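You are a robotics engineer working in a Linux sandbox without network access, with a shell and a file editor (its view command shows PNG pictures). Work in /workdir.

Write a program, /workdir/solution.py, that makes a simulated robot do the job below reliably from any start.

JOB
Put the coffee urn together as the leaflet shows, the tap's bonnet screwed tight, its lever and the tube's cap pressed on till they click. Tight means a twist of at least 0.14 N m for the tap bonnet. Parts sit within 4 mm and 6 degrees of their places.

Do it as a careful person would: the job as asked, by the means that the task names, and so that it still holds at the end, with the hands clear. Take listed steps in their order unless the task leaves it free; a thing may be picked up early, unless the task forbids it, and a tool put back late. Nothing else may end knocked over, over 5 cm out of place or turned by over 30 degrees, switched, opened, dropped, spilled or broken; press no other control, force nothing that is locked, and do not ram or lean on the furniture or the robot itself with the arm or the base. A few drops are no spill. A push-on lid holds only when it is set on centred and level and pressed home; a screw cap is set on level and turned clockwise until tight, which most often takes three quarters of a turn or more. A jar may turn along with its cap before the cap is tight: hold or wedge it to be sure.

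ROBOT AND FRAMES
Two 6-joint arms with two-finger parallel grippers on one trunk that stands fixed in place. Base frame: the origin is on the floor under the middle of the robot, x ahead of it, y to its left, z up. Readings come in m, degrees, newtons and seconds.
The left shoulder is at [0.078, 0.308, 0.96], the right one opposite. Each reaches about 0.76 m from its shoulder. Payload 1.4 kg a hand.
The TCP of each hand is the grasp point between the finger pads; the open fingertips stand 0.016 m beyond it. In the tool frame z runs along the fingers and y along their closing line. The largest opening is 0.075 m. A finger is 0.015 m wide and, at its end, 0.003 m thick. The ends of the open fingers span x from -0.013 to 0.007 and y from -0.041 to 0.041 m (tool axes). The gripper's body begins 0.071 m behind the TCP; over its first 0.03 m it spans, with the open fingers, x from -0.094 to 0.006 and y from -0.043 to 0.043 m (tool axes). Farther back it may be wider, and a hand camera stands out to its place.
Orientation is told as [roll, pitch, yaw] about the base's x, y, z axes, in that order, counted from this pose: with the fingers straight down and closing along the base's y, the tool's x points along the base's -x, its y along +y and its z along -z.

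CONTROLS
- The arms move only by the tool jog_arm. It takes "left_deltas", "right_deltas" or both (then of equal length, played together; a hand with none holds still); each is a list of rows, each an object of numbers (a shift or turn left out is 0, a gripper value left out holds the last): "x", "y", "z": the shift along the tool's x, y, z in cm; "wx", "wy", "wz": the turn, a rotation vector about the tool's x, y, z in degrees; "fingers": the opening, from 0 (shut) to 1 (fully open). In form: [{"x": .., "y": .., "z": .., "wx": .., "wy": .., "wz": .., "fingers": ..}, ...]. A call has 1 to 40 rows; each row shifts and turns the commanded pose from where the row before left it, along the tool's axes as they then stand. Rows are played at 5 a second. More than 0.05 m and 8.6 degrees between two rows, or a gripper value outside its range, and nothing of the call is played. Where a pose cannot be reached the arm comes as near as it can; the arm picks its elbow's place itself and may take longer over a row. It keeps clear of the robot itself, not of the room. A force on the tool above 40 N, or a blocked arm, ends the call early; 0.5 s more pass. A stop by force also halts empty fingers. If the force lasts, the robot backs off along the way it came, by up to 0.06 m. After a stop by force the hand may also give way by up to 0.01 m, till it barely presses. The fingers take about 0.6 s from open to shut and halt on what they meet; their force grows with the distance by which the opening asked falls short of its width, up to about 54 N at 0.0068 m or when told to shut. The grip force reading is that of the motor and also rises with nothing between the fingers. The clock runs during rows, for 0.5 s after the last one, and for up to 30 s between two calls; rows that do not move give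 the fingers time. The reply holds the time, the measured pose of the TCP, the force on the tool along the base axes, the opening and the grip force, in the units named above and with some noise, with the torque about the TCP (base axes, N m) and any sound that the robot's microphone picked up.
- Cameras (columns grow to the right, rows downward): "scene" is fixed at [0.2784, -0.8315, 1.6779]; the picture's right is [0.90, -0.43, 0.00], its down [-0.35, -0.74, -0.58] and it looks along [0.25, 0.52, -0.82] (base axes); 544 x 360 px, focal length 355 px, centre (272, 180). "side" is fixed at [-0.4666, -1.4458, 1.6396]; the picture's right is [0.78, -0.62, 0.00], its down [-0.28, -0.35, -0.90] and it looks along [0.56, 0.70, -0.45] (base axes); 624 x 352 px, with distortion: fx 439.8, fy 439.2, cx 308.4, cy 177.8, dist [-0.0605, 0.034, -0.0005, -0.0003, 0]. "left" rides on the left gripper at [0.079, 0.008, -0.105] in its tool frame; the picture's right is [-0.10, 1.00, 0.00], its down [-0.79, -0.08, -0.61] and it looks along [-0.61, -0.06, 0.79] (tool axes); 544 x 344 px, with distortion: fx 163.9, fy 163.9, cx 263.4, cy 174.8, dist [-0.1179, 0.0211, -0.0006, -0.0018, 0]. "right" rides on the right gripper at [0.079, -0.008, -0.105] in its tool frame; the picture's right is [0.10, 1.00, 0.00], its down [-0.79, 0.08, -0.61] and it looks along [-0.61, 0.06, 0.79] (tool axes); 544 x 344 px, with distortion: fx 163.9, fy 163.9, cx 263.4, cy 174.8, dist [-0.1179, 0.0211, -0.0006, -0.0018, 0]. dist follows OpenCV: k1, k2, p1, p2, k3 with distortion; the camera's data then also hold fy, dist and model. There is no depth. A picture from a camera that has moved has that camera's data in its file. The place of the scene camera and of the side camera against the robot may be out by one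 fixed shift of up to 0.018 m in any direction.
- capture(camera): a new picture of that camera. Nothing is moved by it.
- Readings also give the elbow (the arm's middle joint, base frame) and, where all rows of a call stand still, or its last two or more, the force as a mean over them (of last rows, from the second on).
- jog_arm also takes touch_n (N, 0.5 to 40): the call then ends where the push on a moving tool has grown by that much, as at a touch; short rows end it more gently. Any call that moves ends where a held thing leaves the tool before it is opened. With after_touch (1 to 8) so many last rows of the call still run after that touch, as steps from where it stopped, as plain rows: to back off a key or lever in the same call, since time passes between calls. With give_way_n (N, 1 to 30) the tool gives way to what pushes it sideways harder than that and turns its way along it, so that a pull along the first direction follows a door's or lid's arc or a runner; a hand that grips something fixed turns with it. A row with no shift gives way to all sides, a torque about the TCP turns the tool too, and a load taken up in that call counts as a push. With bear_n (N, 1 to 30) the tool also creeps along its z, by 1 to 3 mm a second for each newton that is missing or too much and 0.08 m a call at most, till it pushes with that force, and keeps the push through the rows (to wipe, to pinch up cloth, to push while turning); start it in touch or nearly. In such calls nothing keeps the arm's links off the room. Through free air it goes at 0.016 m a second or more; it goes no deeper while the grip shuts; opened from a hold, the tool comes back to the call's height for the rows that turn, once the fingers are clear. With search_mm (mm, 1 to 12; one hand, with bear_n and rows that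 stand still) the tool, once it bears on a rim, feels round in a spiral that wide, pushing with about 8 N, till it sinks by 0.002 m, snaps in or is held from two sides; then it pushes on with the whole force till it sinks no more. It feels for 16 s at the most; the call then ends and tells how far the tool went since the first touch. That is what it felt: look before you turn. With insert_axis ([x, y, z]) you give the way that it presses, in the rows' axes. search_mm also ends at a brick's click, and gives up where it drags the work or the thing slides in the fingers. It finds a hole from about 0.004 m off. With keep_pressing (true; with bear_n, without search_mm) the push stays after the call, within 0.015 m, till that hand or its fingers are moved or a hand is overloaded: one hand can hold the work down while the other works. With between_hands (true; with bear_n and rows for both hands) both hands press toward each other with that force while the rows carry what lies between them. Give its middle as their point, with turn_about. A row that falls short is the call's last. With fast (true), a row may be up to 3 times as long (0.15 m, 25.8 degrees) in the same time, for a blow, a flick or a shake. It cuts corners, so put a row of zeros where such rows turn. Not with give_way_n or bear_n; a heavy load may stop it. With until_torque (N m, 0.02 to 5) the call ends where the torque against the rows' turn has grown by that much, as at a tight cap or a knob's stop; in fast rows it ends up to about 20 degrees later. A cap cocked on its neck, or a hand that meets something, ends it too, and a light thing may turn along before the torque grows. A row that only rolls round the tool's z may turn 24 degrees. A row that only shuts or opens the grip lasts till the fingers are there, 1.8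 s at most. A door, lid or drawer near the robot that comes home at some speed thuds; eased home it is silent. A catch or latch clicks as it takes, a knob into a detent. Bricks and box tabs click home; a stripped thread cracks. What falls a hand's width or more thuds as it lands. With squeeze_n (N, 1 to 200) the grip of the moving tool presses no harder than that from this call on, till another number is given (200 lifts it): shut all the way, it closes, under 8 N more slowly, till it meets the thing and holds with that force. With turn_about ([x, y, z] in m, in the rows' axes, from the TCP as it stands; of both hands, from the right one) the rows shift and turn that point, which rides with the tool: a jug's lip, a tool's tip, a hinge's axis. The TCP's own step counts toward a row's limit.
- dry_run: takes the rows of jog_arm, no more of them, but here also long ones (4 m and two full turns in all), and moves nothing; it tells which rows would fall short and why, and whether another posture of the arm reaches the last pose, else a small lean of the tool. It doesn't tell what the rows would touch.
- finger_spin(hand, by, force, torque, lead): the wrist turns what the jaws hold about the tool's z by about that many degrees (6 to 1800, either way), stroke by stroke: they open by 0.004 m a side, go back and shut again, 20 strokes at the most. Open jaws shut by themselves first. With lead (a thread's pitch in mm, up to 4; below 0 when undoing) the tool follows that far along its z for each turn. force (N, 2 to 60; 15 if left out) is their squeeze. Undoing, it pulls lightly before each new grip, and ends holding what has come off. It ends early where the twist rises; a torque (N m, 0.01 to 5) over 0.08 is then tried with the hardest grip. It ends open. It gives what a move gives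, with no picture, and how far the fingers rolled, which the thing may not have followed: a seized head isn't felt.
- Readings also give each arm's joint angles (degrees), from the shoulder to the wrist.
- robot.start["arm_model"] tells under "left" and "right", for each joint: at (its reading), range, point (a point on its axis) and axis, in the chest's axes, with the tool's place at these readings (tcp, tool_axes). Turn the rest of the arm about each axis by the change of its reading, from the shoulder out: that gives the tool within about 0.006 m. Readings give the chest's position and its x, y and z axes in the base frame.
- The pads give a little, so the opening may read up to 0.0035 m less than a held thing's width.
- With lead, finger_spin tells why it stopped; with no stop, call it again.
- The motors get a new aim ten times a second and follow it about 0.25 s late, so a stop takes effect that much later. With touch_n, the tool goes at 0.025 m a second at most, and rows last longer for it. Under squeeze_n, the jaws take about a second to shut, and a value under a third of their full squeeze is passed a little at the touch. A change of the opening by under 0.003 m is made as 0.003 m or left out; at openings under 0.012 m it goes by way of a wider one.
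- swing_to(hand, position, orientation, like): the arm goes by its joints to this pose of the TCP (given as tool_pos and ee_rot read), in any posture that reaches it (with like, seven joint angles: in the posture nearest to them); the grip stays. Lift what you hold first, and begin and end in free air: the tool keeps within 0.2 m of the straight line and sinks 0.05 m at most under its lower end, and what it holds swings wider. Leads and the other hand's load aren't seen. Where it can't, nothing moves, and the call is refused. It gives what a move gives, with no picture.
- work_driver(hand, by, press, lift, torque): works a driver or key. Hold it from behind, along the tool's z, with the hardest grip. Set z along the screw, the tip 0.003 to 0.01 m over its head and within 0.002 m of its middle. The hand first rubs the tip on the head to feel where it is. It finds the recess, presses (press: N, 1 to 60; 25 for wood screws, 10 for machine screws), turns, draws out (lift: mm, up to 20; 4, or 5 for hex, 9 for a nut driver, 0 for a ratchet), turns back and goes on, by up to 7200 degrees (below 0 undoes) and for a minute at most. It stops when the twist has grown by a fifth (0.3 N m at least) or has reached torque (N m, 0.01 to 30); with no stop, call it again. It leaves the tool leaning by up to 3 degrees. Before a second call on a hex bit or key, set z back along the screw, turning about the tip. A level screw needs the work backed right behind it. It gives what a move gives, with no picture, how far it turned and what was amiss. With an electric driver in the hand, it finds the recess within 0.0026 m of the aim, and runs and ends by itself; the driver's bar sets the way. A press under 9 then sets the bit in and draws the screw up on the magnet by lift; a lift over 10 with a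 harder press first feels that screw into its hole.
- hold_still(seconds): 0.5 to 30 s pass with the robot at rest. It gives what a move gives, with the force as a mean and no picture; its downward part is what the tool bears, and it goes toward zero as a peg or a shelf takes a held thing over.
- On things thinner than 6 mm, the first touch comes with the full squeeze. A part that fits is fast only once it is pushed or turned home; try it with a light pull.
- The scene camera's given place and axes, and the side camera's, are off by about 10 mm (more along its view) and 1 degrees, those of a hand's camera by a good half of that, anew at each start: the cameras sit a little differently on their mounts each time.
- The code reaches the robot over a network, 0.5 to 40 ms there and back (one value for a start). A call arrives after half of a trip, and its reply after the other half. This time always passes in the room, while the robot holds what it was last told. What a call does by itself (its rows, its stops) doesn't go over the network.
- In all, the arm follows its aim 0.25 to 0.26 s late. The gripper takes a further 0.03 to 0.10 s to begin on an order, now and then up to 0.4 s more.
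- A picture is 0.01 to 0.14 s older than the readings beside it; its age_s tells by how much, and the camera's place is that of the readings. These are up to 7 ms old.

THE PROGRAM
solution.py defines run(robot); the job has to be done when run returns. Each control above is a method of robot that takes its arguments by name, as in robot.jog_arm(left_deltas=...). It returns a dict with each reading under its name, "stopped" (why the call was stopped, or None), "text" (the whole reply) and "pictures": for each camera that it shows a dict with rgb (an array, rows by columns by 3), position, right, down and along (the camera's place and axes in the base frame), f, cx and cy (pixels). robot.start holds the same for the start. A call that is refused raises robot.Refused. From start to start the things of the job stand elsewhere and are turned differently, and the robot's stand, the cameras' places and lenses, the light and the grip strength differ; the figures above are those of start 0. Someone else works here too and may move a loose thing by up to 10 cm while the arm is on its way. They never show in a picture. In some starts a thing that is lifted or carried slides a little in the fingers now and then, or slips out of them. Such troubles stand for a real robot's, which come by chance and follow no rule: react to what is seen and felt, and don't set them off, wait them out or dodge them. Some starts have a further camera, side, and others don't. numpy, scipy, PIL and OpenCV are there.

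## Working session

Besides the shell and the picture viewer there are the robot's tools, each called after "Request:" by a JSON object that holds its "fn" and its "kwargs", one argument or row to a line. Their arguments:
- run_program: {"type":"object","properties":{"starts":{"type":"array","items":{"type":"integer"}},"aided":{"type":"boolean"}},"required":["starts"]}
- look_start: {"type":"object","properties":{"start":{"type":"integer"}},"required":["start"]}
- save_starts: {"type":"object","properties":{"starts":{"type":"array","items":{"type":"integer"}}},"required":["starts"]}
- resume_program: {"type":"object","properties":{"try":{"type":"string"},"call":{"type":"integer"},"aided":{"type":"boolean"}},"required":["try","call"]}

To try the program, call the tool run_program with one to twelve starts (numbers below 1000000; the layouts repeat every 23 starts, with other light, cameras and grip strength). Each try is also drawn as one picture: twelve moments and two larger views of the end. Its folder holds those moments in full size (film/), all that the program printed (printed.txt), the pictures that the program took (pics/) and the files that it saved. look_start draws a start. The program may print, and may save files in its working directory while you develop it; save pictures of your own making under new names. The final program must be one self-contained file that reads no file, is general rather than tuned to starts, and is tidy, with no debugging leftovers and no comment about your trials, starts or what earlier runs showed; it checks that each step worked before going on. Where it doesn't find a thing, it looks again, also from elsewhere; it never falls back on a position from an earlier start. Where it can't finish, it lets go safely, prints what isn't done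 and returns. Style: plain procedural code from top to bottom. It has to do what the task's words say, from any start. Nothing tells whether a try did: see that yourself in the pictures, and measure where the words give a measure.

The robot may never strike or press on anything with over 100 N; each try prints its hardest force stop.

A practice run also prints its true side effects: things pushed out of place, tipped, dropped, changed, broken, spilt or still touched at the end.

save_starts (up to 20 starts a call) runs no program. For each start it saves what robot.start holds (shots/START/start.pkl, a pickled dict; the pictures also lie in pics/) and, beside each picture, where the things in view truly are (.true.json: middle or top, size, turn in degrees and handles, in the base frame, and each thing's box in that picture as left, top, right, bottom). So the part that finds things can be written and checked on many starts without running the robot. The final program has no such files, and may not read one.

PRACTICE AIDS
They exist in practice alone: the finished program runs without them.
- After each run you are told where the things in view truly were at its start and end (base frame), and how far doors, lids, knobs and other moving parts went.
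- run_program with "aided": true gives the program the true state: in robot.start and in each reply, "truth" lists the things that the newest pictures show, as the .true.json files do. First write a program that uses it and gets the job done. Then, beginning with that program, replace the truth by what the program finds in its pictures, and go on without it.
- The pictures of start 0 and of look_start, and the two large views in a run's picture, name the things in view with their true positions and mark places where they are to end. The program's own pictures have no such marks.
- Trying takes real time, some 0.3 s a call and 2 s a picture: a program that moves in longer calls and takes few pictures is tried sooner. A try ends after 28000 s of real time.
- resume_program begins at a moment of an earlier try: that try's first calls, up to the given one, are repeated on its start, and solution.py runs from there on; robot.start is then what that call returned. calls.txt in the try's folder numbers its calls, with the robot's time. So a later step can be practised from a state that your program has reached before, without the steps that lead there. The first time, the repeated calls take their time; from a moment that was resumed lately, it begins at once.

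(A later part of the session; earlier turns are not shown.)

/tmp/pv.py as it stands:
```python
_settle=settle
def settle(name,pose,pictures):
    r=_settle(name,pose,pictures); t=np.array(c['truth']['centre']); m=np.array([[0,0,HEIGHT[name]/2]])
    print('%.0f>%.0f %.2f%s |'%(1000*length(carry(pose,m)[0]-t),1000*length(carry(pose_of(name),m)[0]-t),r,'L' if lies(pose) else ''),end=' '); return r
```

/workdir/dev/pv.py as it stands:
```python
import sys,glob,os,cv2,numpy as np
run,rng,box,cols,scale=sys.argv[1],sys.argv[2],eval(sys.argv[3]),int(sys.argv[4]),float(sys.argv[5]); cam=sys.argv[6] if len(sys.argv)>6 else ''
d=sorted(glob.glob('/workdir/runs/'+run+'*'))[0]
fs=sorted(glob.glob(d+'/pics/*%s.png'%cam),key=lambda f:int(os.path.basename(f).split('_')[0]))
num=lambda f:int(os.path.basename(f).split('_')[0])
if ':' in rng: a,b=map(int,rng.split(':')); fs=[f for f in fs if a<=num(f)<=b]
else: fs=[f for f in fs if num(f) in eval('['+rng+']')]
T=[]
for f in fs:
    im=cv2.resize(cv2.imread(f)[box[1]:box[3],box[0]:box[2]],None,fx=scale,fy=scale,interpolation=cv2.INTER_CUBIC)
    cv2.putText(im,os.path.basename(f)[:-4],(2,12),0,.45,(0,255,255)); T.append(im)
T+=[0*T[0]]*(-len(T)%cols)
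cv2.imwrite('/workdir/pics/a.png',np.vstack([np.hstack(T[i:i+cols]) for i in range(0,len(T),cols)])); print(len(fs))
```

Request:
{"fn": "run_program", "kwargs": {
  "starts": [177,178,179,180,181,182,183,184,185,186,187,188]
}}

```text
start 177: the program ran to its end; ended at 706 s after 504 calls; force stops 0; side effects: none; picture: runs/084_start177/film.png
truly, at the start (base frame, m): coffee urn middle [0.63, -0.061, 0.87], turned -88.0 degrees; tap plunger middle [0.431, 0.322, 0.789], turned -98.0 degrees; tap spring middle [0.423, 0.268, 0.77], turned -98.0 degrees; sight tube middle [0.406, 0.154, 0.831], turned -98.0 degrees; pump stem middle [0.456, -0.338, 0.835], turned 176.0 degrees; coffee basket middle [0.583, -0.345, 0.775], turned 0.0 degrees; spreader plate middle [0.473, -0.579, 0.748], turned 16.0 degrees; urn lid middle [0.66, 0.272, 0.764], turned -104.0 degrees; tap bonnet middle [0.405, -0.037, 0.749], turned 164.0 degrees; tap lever middle [0.414, 0.21, 0.788], turned -98.0 degrees; tube cap middle [0.379, -0.206, 0.752], turned -132.0 degrees; tap parts board middle [0.418, 0.238, 0.756], turned -98.0 degrees
truly, at the end (base frame, m): coffee urn middle [0.503, -0.073, 0.87], turned -75.0 degrees; tap plunger middle [0.385, -0.105, 0.845], turned -155.0 degrees; tap spring middle [0.384, -0.105, 0.844], turned -90.0 degrees; sight tube middle [0.501, -0.176, 0.91], turned -135.0 degrees; pump stem middle [0.544, -0.061, 0.885], turned -148.0 degrees; coffee basket middle [0.544, -0.061, 0.937], turned 35.0 degrees; spreader plate middle [0.544, -0.061, 0.972], turned 71.0 degrees; urn lid middle [0.543, -0.061, 1.015], turned -139.0 degrees; tap bonnet middle [0.385, -0.105, 0.851], turned 172.0 degrees; tap lever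 middle [0.385, -0.105, 0.887], turned -80.0 degrees; tube cap middle [0.501, -0.176, 0.99], turned -138.0 degrees
The urn is put together.

start 178: the program ran to its end; ended at 869 s after 664 calls; force stops 0; side effects: none; picture: runs/084_start178/film.png
truly, at the start (base frame, m): coffee urn middle [0.692, -0.068, 0.87], turned 72.0 degrees; tap plunger middle [0.469, 0.329, 0.789], turned -90.0 degrees; tap spring middle [0.469, 0.274, 0.77], turned -90.0 degrees; sight tube middle [0.468, 0.159, 0.831], turned -90.0 degrees; pump stem middle [0.448, -0.324, 0.835], turned 116.0 degrees; coffee basket middle [0.648, -0.327, 0.775], turned -93.0 degrees; spreader plate middle [0.51, -0.514, 0.748], turned -32.0 degrees; urn lid middle [0.653, 0.224, 0.764], turned 80.0 degrees; tap bonnet middle [0.455, 0.087, 0.749], turned 92.0 degrees; tap lever middle [0.468, 0.216, 0.788], turned -90.0 degrees; tube cap middle [0.421, -0.095, 0.752], turned -62.0 degrees; tap parts board middle [0.468, 0.244, 0.756], turned -90.0 degrees
truly, at the end (base frame, m): coffee urn middle [0.54, -0.026, 0.87], turned 169.0 degrees; tap plunger middle [0.564, 0.094, 0.845], turned -90.0 degrees; sight tube middle [0.448, 0.02, 0.91], turned -101.0 degrees; pump stem middle [0.531, -0.068, 0.885], turned 143.0 degrees; coffee basket middle [0.531, -0.068, 0.937], turned -65.0 degrees; spreader plate middle [0.531, -0.068, 0.972], turned 16.0 degrees; urn lid middle [0.53, -0.067, 1.015], turned 99.0 degrees; tap bonnet middle [0.564, 0.094, 0.851], turned 65.0 degrees; tap lever middle [0.564, 0.094, 0.887], turned -12.0 degrees; tube cap middle [0.448, 0.021, 0.99], turned -43.0 degrees
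The urn is put together.

start 179: the program ran to its end; ended at 728 s after 525 calls; force stops 0; side effects: none; picture: runs/084_start179/film.png
truly, at the start (base frame, m): coffee urn middle [0.599, 0.055, 0.87], turned -97.0 degrees; tap plunger middle [0.401, 0.397, 0.789], turned -92.0 degrees; tap spring middle [0.399, 0.342, 0.77], turned -92.0 degrees; sight tube middle [0.394, 0.227, 0.831], turned -92.0 degrees; pump stem middle [0.605, -0.381, 0.835], turned 54.0 degrees; coffee basket middle [0.625, -0.209, 0.775], turned 30.0 degrees; spreader plate middle [0.429, -0.224, 0.748], turned 177.0 degrees; urn lid middle [0.709, 0.365, 0.764], turned 26.0 degrees; tap bonnet middle [0.496, 0.377, 0.749], turned -167.0 degrees; tap lever middle [0.396, 0.284, 0.788], turned -92.0 degrees; tube cap middle [0.391, -0.045, 0.752], turned -22.0 degrees; tap parts board middle [0.397, 0.312, 0.756], turned -92.0 degrees
truly, at the end (base frame, m): coffee urn middle [0.457, 0.032, 0.87], turned -76.0 degrees; tap plunger middle [0.338, 0.003, 0.845], turned -166.0 degrees; sight tube middle [0.453, -0.071, 0.91], turned -126.0 degrees; pump stem middle [0.498, 0.042, 0.885], turned 99.0 degrees; coffee basket middle [0.497, 0.042, 0.937], turned 54.0 degrees; spreader plate middle [0.497, 0.043, 0.972], turned -149.0 degrees; urn lid middle [0.499, 0.043, 1.015], turned -10.0 degrees; tap bonnet middle [0.338, 0.003, 0.851], turned -150.0 degrees; tap lever middle [0.338, 0.003, 0.887], turned -78.0 degrees; tube cap middle [0.453, -0.071, 0.99], turned -67.0 degrees; tap parts board middle [0.398, 0.312, 0.756], turned -92.0 degrees
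The urn is put together.

start 180: the program ran to its end; ended at 873 s after 665 calls; force stops 0; side effects: none; picture: runs/084_start180/film.png
truly, at the start (base frame, m): coffee urn middle [0.765, 0.002, 0.87], turned -176.0 degrees; tap plunger middle [0.475, 0.34, 0.789], turned -97.0 degrees; tap spring middle [0.468, 0.286, 0.77], turned -97.0 degrees; sight tube middle [0.453, 0.172, 0.831], turned -97.0 degrees; pump stem middle [0.521, -0.102, 0.835], turned 3.0 degrees; coffee basket middle [0.749, -0.237, 0.775], turned 179.0 degrees; spreader plate middle [0.543, -0.531, 0.748], turned 61.0 degrees; urn lid middle [0.676, 0.377, 0.764], turned -72.0 degrees; tap bonnet middle [0.489, 0.07, 0.749], turned -41.0 degrees; tap lever middle [0.461, 0.228, 0.788], turned -97.0 degrees; tube cap middle [0.443, -0.187, 0.752], turned -153.0 degrees; tap parts board middle [0.464, 0.256, 0.756], turned -97.0 degrees
truly, at the end (base frame, m): coffee urn middle [0.562, -0.014, 0.87], turned -178.0 degrees; tap plunger middle [0.558, 0.108, 0.845], turned -100.0 degrees; sight tube middle [0.462, 0.011, 0.91], turned -118.0 degrees; pump stem middle [0.563, -0.058, 0.885], turned 17.0 degrees; coffee basket middle [0.563, -0.057, 0.937], turned -149.0 degrees; spreader plate middle [0.564, -0.057, 0.972], turned 116.0 degrees; urn lid middle [0.565, -0.057, 1.015], turned -121.0 degrees; tap bonnet middle [0.558, 0.108, 0.851], turned -70.0 degrees; tap lever middle [0.558, 0.108, 0.887], turned 2.0 degrees; tube cap middle [0.462, 0.011, 0.99], turned -132.0 degrees
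The urn is put together.

start 181: the program ran to its end; ended at 785 s after 559 calls; force stops 0; side effects: none; picture: runs/084_start181/film.png
truly, at the start (base frame, m): coffee urn middle [0.686, -0.051, 0.87], turned -2.0 degrees; tap plunger middle [0.396, 0.301, 0.789], turned -69.0 degrees; tap spring middle [0.416, 0.25, 0.77], turned -69.0 degrees; sight tube middle [0.458, 0.143, 0.831], turned -69.0 degrees; pump stem middle [0.415, -0.267, 0.835], turned 164.0 degrees; coffee basket middle [0.624, -0.296, 0.775], turned 18.0 degrees; spreader plate middle [0.561, -0.52, 0.748], turned -83.0 degrees; urn lid middle [0.692, 0.301, 0.764], turned -99.0 degrees; tap bonnet middle [0.367, 0.069, 0.749], turned -84.0 degrees; tap lever middle [0.437, 0.196, 0.788], turned -69.0 degrees; tube cap middle [0.478, -0.204, 0.752], turned -98.0 degrees; tap parts board middle [0.427, 0.222, 0.756], turned -69.0 degrees
truly, at the end (base frame, m): coffee urn middle [0.523, -0.051, 0.87], turned -59.0 degrees; tap plunger middle [0.418, -0.113, 0.845], turned -111.0 degrees; tap spring middle [0.417, -0.114, 0.844], turned -106.0 degrees; sight tube middle [0.549, -0.15, 0.91], turned -89.0 degrees; pump stem middle [0.559, -0.029, 0.885], turned -175.0 degrees; coffee basket middle [0.559, -0.029, 0.937], turned 79.0 degrees; spreader plate middle [0.56, -0.029, 0.972], turned -33.0 degrees; urn lid middle [0.559, -0.029, 1.015], turned -129.0 degrees; tap bonnet middle [0.418, -0.113, 0.851], turned -99.0 degrees; tap lever middle [0.418, -0.113, 0.887], turned -60.0 degrees; tube cap middle [0.55, -0.151, 0.99], turned -57.0 degrees
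Setback: the coffee urn is not where it was
The urn is put together.

start 182: the program ran to its end; ended at 653 s after 472 calls; force stops 0; side effects: none; picture: runs/084_start182/film.png
truly, at the start (base frame, m): coffee urn middle [0.583, -0.102, 0.87], turned -83.0 degrees; tap plunger middle [0.366, 0.252, 0.789], turned -89.0 degrees; tap spring middle [0.367, 0.197, 0.77], turned -89.0 degrees; sight tube middle [0.369, 0.082, 0.831], turned -89.0 degrees; pump stem middle [0.344, -0.273, 0.835], turned 27.0 degrees; coffee basket middle [0.604, -0.374, 0.775], turned -91.0 degrees; spreader plate middle [0.429, -0.541, 0.748], turned -81.0 degrees; urn lid middle [0.651, 0.167, 0.764], turned 89.0 degrees; tap bonnet middle [0.457, 0.359, 0.749], turned -88.0 degrees; tap lever middle [0.368, 0.139, 0.788], turned -89.0 degrees; tube cap middle [0.373, -0.11, 0.752], turned 47.0 degrees; tap parts board middle [0.367, 0.167, 0.756], turned -89.0 degrees
truly, at the end (base frame, m): coffee urn middle [0.498, -0.065, 0.87], turned -111.0 degrees; tap plunger middle [0.383, -0.02, 0.845], turned -110.0 degrees; sight tube middle [0.434, -0.147, 0.91], turned -121.0 degrees; pump stem middle [0.536, -0.081, 0.885], turned 35.0 degrees; coffee basket middle [0.536, -0.081, 0.937], turned -83.0 degrees; spreader plate middle [0.537, -0.08, 0.972], turned -42.0 degrees; urn lid middle [0.537, -0.08, 1.015], turned 58.0 degrees; tap bonnet middle [0.384, -0.021, 0.851], turned -124.0 degrees; tap lever middle [0.383, -0.02, 0.887], turned -111.0 degrees; tube cap middle [0.435, -0.147, 0.99], turned 44.0 degrees
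The urn is put together.

start 183: the program ran to its end; ended at 677 s after 490 calls; force stops 0; side effects: none; picture: runs/084_start183/film.png
truly, at the start (base frame, m): coffee urn middle [0.608, -0.077, 0.87], turned -82.0 degrees; tap plunger middle [0.428, 0.298, 0.789], turned -102.0 degrees; tap spring middle [0.416, 0.244, 0.77], turned -102.0 degrees; sight tube middle [0.393, 0.132, 0.831], turned -102.0 degrees; pump stem middle [0.324, -0.366, 0.835], turned 87.0 degrees; coffee basket middle [0.597, -0.332, 0.775], turned 2.0 degrees; spreader plate middle [0.465, -0.603, 0.748], turned 36.0 degrees; urn lid middle [0.798, 0.216, 0.764], turned -21.0 degrees; tap bonnet middle [0.373, -0.237, 0.749], turned 171.0 degrees; tap lever middle [0.404, 0.187, 0.788], turned -102.0 degrees; tube cap middle [0.479, -0.316, 0.752], turned 73.0 degrees; tap parts board middle [0.41, 0.215, 0.756], turned -102.0 degrees
truly, at the end (base frame, m): coffee urn middle [0.496, -0.067, 0.87], turned -88.0 degrees; tap plunger middle [0.373, -0.071, 0.845], turned -151.0 degrees; sight tube middle [0.471, -0.167, 0.91], turned -138.0 degrees; pump stem middle [0.538, -0.065, 0.885], turned 109.0 degrees; coffee basket middle [0.537, -0.066, 0.937], turned 24.0 degrees; spreader plate middle [0.538, -0.066, 0.972], turned 98.0 degrees; urn lid middle [0.537, -0.065, 1.015], turned -50.0 degrees; tap bonnet middle [0.373, -0.072, 0.851], turned 179.0 degrees; tap lever middle [0.373, -0.071, 0.887], turned -88.0 degrees; tube cap middle [0.471, -0.167, 0.99], turned 96.0 degrees
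The urn is put together.

start 184: the program ran to its end; ended at 800 s after 555 calls; force stops 0; side effects: none; picture: runs/084_start184/film.png
truly, at the start (base frame, m): coffee urn middle [0.675, -0.125, 0.87], turned -89.0 degrees; tap plunger middle [0.495, 0.223, 0.789], turned -96.0 degrees; tap spring middle [0.489, 0.168, 0.77], turned -96.0 degrees; sight tube middle [0.478, 0.054, 0.831], turned -96.0 degrees; pump stem middle [0.463, -0.062, 0.835], turned 10.0 degrees; coffee basket middle [0.667, -0.376, 0.775], turned 168.0 degrees; spreader plate middle [0.523, -0.587, 0.748], turned 16.0 degrees; urn lid middle [0.764, 0.185, 0.764], turned -28.0 degrees; tap bonnet middle [0.574, 0.159, 0.749], turned -34.0 degrees; tap lever middle [0.484, 0.111, 0.788], turned -96.0 degrees; tube cap middle [0.462, -0.271, 0.752], turned -2.0 degrees; tap parts board middle [0.486, 0.138, 0.756], turned -96.0 degrees
truly, at the end (base frame, m): coffee urn middle [0.492, -0.101, 0.87], turned -104.0 degrees; tap plunger middle [0.374, -0.07, 0.845], turned -134.0 degrees; tap spring middle [0.374, -0.069, 0.844], turned -105.0 degrees; sight tube middle [0.441, -0.19, 0.91], turned -104.0 degrees; pump stem middle [0.533, -0.111, 0.885], turned -14.0 degrees; coffee basket middle [0.533, -0.111, 0.937], turned -176.0 degrees; spreader plate middle [0.533, -0.112, 0.972], turned 51.0 degrees; urn lid middle [0.533, -0.111, 1.015], turned -62.0 degrees; tap bonnet middle [0.374, -0.071, 0.851], turned -7.0 degrees; tap lever middle [0.374, -0.07, 0.887], turned -106.0 degrees; tube cap middle [0.44, -0.19, 0.99], turned 4.0 degrees
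Setback: the spreader plate is not where it was
The urn is put together.

start 185: the program ran to its end; ended at 678 s after 499 calls; force stops 0; side effects: none; picture: runs/084_start185/film.png
truly, at the start (base frame, m): coffee urn middle [0.681, 0.04, 0.87], turned 173.0 degrees; tap plunger middle [0.41, 0.359, 0.789], turned -70.0 degrees; tap spring middle [0.428, 0.307, 0.77], turned -70.0 degrees; sight tube middle [0.467, 0.199, 0.831], turned -70.0 degrees; pump stem middle [0.603, -0.175, 0.835], turned 36.0 degrees; coffee basket middle [0.686, -0.365, 0.775], turned -1.0 degrees; spreader plate middle [0.494, -0.385, 0.748], turned 46.0 degrees; urn lid middle [0.653, 0.388, 0.764], turned -162.0 degrees; tap bonnet middle [0.427, -0.027, 0.749], turned -24.0 degrees; tap lever middle [0.448, 0.253, 0.788], turned -70.0 degrees; tube cap middle [0.368, -0.243, 0.752], turned -64.0 degrees; tap parts board middle [0.439, 0.279, 0.756], turned -70.0 degrees
truly, at the end (base frame, m): coffee urn middle [0.541, 0.062, 0.87], turned 167.0 degrees; tap plunger middle [0.568, 0.182, 0.845], turned -125.0 degrees; tap spring middle [0.568, 0.182, 0.844], turned -104.0 degrees; sight tube middle [0.451, 0.112, 0.91], turned -83.0 degrees; pump stem middle [0.531, 0.02, 0.885], turned 63.0 degrees; coffee basket middle [0.531, 0.02, 0.937], turned 46.0 degrees; spreader plate middle [0.531, 0.02, 0.972], turned 93.0 degrees; urn lid middle [0.53, 0.021, 1.015], turned 155.0 degrees; tap bonnet middle [0.568, 0.182, 0.851], turned -53.0 degrees; tap lever middle [0.568, 0.182, 0.887], turned -12.0 degrees; tube cap middle [0.451, 0.112, 0.99], turned -27.0 degrees
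The urn is put together.

start 186: the program ran to its end; ended at 812 s after 576 calls; force stops 0; side effects: none; picture: runs/084_start186/film.png
truly, at the start (base frame, m): coffee urn middle [0.633, 0.112, 0.87], turned -84.0 degrees; tap plunger middle [0.434, 0.339, 0.789], turned -99.0 degrees; tap spring middle [0.425, 0.284, 0.77], turned -99.0 degrees; sight tube middle [0.407, 0.171, 0.831], turned -99.0 degrees; pump stem middle [0.41, -0.375, 0.835], turned -125.0 degrees; coffee basket middle [0.612, -0.175, 0.775], turned -85.0 degrees; spreader plate middle [0.56, -0.378, 0.748], turned -108.0 degrees; urn lid middle [0.678, 0.407, 0.764], turned -78.0 degrees; tap bonnet middle [0.451, 0.44, 0.749], turned 171.0 degrees; tap lever middle [0.416, 0.227, 0.788], turned -99.0 degrees; tube cap middle [0.429, 0.0, 0.752], turned 105.0 degrees; tap parts board middle [0.421, 0.255, 0.756], turned -99.0 degrees
truly, at the end (base frame, m): coffee urn middle [0.441, -0.01, 0.87], turned -75.0 degrees; tap plunger middle [0.322, -0.042, 0.845], turned -155.0 degrees; tap spring middle [0.322, -0.041, 0.844], turned -99.0 degrees; sight tube middle [0.44, -0.114, 0.91], turned -85.0 degrees; pump stem middle [0.481, 0.0, 0.885], turned -80.0 degrees; coffee basket middle [0.481, 0.0, 0.937], turned -60.0 degrees; spreader plate middle [0.481, 0.001, 0.972], turned -63.0 degrees; urn lid middle [0.482, 0.001, 1.015], turned -123.0 degrees; tap bonnet middle [0.323, -0.042, 0.851], turned 80.0 degrees; tap lever middle [0.322, -0.042, 0.887], turned -75.0 degrees; tube cap middle [0.439, -0.114, 0.99], turned 135.0 degrees
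Setback: the tube cap did not go in
The urn is put together.

start 187: the program ran to its end; ended at 784 s after 543 calls; force stops 0; side effects: none; picture: runs/084_start187/film.png
truly, at the start (base frame, m): coffee urn middle [0.634, -0.005, 0.87], turned -96.0 degrees; tap plunger middle [0.399, 0.29, 0.789], turned -93.0 degrees; tap spring middle [0.396, 0.235, 0.77], turned -93.0 degrees; sight tube middle [0.39, 0.12, 0.831], turned -93.0 degrees; pump stem middle [0.343, -0.273, 0.835], turned 157.0 degrees; coffee basket middle [0.583, -0.282, 0.775], turned 83.0 degrees; spreader plate middle [0.437, -0.515, 0.748], turned 114.0 degrees; urn lid middle [0.729, 0.268, 0.764], turned -113.0 degrees; tap bonnet middle [0.363, -0.157, 0.749], turned 75.0 degrees; tap lever middle [0.393, 0.177, 0.788], turned -93.0 degrees; tube cap middle [0.481, -0.175, 0.752], turned -108.0 degrees; tap parts board middle [0.394, 0.205, 0.756], turned -93.0 degrees
truly, at the end (base frame, m): coffee urn middle [0.515, -0.022, 0.87], turned -73.0 degrees; tap plunger middle [0.398, -0.058, 0.845], turned -143.0 degrees; tap spring middle [0.397, -0.058, 0.844], turned -102.0 degrees; sight tube middle [0.517, -0.126, 0.91], turned -123.0 degrees; pump stem middle [0.555, -0.009, 0.885], turned 153.0 degrees; coffee basket middle [0.555, -0.009, 0.937], turned 119.0 degrees; spreader plate middle [0.556, -0.009, 0.972], turned -142.0 degrees; urn lid middle [0.554, -0.008, 1.015], turned -147.0 degrees; tap bonnet middle [0.398, -0.059, 0.851], turned 62.0 degrees; tap lever middle [0.398, -0.058, 0.887], turned -73.0 degrees; tube cap middle [0.517, -0.125, 0.99], turned -141.0 degrees
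Setback: the spreader plate is not where it was
The urn is put together.

start 188: the program ran to its end; ended at 1074 s after 723 calls; force stops 0; side effects: none; picture: runs/084_start188/film.png
truly, at the start (base frame, m): coffee urn middle [0.637, 0.149, 0.87], turned 96.0 degrees; tap plunger middle [0.397, 0.396, 0.789], turned -85.0 degrees; tap spring middle [0.401, 0.341, 0.77], turned -85.0 degrees; sight tube middle [0.411, 0.227, 0.831], turned -85.0 degrees; pump stem middle [0.427, -0.193, 0.835], turned -180.0 degrees; coffee basket middle [0.612, -0.1, 0.775], turned -98.0 degrees; spreader plate middle [0.588, -0.328, 0.748], turned 59.0 degrees; urn lid middle [0.604, 0.41, 0.764], turned -91.0 degrees; tap bonnet middle [0.425, 0.537, 0.749], turned -2.0 degrees; tap lever middle [0.406, 0.284, 0.788], turned -85.0 degrees; tube cap middle [0.475, -0.051, 0.752], turned 126.0 degrees; tap parts board middle [0.404, 0.312, 0.756], turned -85.0 degrees
truly, at the end (base frame, m): coffee urn middle [0.466, 0.158, 0.87], turned -176.0 degrees; tap plunger middle [0.458, 0.28, 0.845], turned -125.0 degrees; sight tube middle [0.364, 0.18, 0.91], turned -70.0 degrees; pump stem middle [0.468, 0.115, 0.885], turned -155.0 degrees; coffee basket middle [0.468, 0.116, 0.937], turned -74.0 degrees; spreader plate middle [0.469, 0.115, 0.972], turned 79.0 degrees; urn lid middle [0.47, 0.116, 1.015], turned -128.0 degrees; tap bonnet middle [0.457, 0.28, 0.851], turned -105.0 degrees; tap lever middle [0.458, 0.28, 0.887], turned 2.0 degrees; tube cap middle [0.365, 0.18, 0.99], turned -131.0 degrees; tap parts board middle [0.401, 0.313, 0.756], turned -86.0 degrees
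Setback: the sight tube is not where it was
Setback: the spreader plate is not where it was
The urn is put together.
```

```bash
cd /workdir && sed -n '1,3p;200,203p' runs/084_start186/calls.txt | cut -c1-260; for d in runs/084_*; do echo $d $(grep -ciE "click|snap" $d/calls.txt) $(grep -ciE "crack" $d/calls.txt) $(grep -ci thud $d/calls.txt) $(grep -c until_torque $d/calls.txt); done; ls runs/084_start186/pics | wc -l; cat dev/p2c.py | cut -c1-200
```

```text
1 1.2 s jog_arm
2 3.8 s jog_arm
3 5.0 s jog_arm
200 313.6 s jog_arm
201 314.6 s jog_arm
202 316.1 s jog_arm
203 318.1 s jog_arm
runs/084_start177 0 0 0 0
runs/084_start178 0 0 0 0
runs/084_start179 0 0 0 0
runs/084_start180 0 0 0 0
runs/084_start181 0 0 0 0
runs/084_start182 0 0 0 0
runs/084_start183 0 0 0 0
runs/084_start184 0 0 0 0
runs/084_start185 0 0 0 0
runs/084_start186 0 0 0 0
runs/084_start187 0 0 0 0
runs/084_start188 0 0 0 0
372
import sys,glob,os
d=sorted(glob.glob('/workdir/runs/'+sys.argv[1]+'*'))[0]
ns=sorted({int(os.path.basename(f).split('_')[0]) for f in glob.glob(d+'/pics/*.png')})[1:]
cs=[l.split()[0] for l in open(d+'/calls.txt') if 'capture' in l]
print(len(ns),len(cs),[(n,c) for n,c in zip(ns,cs) if int(sys.argv[2])<=n<=int(sys.argv[3])])
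```

View /workdir/runs/084_start186/film.png

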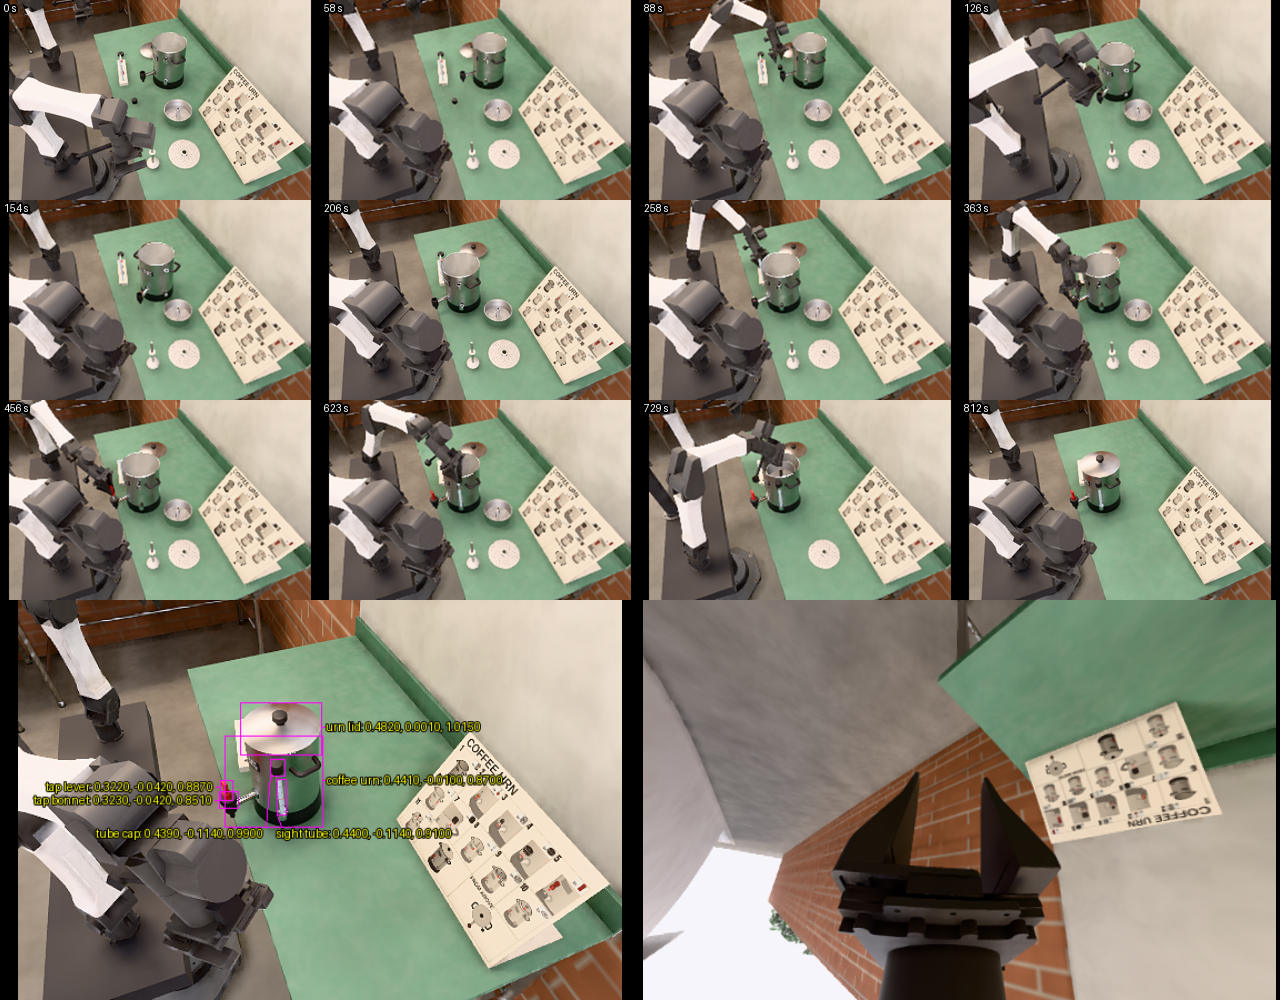

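```bash
cd /workdir && awk '$2>490 && $2<640' runs/084_start186/calls.txt | awk '{printf "%s:%s%s ", $1, int($2), substr($4,1,1)}' | cut -c1-1500; echo; python3 dev/p2c.py 084_start186 400 540 | cut -c1-900
```

```text
306:490j 307:490c 308:492j 309:493j 310:494j 311:495j 312:495c 313:500j 314:500c 315:503j 316:503c 317:504j 318:504c 319:505j 320:505c 321:506j 322:507j 323:509j 324:511j 325:511c 326:515j 327:515c 328:519j 329:519c 330:521j 331:521c 332:522j 333:523j 334:524c 335:526j 336:528j 337:528c 338:529c 339:531j 340:532j 341:536j 342:536c 343:538j 344:538c 345:539j 346:540j 347:541j 348:543j 349:543c 350:548j 351:548c 352:550j 353:550c 354:552j 355:552c 356:553j 357:553c 358:554j 359:555j 360:556j 361:557j 362:558j 363:558c 364:560j 365:561j 366:562j 367:563j 368:564j 369:566j 370:567j 371:568j 372:569j 373:570j 374:573j 375:573c 376:574j 377:574c 378:576j 379:576c 380:577j 381:577c 382:578j 383:578c 384:579j 385:580j 386:587j 387:587c 388:588j 389:590j 390:591j 391:592j 392:592c 393:595j 394:598j 395:598c 396:598c 397:601j 398:602j 399:604j 400:605c 401:606j 402:606c 403:608j 404:609j 405:610j 406:611j 407:611c 408:618j 409:618c 410:620j 411:620c 412:621j 413:621c 414:623j 415:623c 416:624j 417:625j 418:626j 419:627j 420:629j 421:629c 422:630j 423:631j 424:632j 425:634j 426:635j 427:636j 428:637j 429:637c 

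182 182 [(403, '363'), (416, '375'), (418, '377'), (420, '379'), (422, '381'), (424, '383'), (428, '387'), (434, '392'), (437, '395'), (438, '396'), (442, '400'), (444, '402'), (449, '407'), (451, '409'), (453, '411'), (455, '413'), (458, '415'), (464, '421'), (472, '429'), (475, '432'), (476, '433'), (480, '437'), (482, '439'), (488, '444'), (491, '447'), (492, '448'), (493, '449'), (495, '451'), (496, '452'), (498, '454'), (499, '455'), (504, '460'), (505, '461'), (508, '464'), (511, '467'), (512, '468'), (517, '472'), (519, '474'), (524, '479'), (527, '482'), (528, '483'), (529, '484'), (531, '486'), (532, '487'), (534, '489'), (535, '490')]
```

```bash
cd /workdir && python3 dev/pv.py 084_start186 "384:458" "(170,40,370,240)" 6 1.4 left
```

```text
22
```

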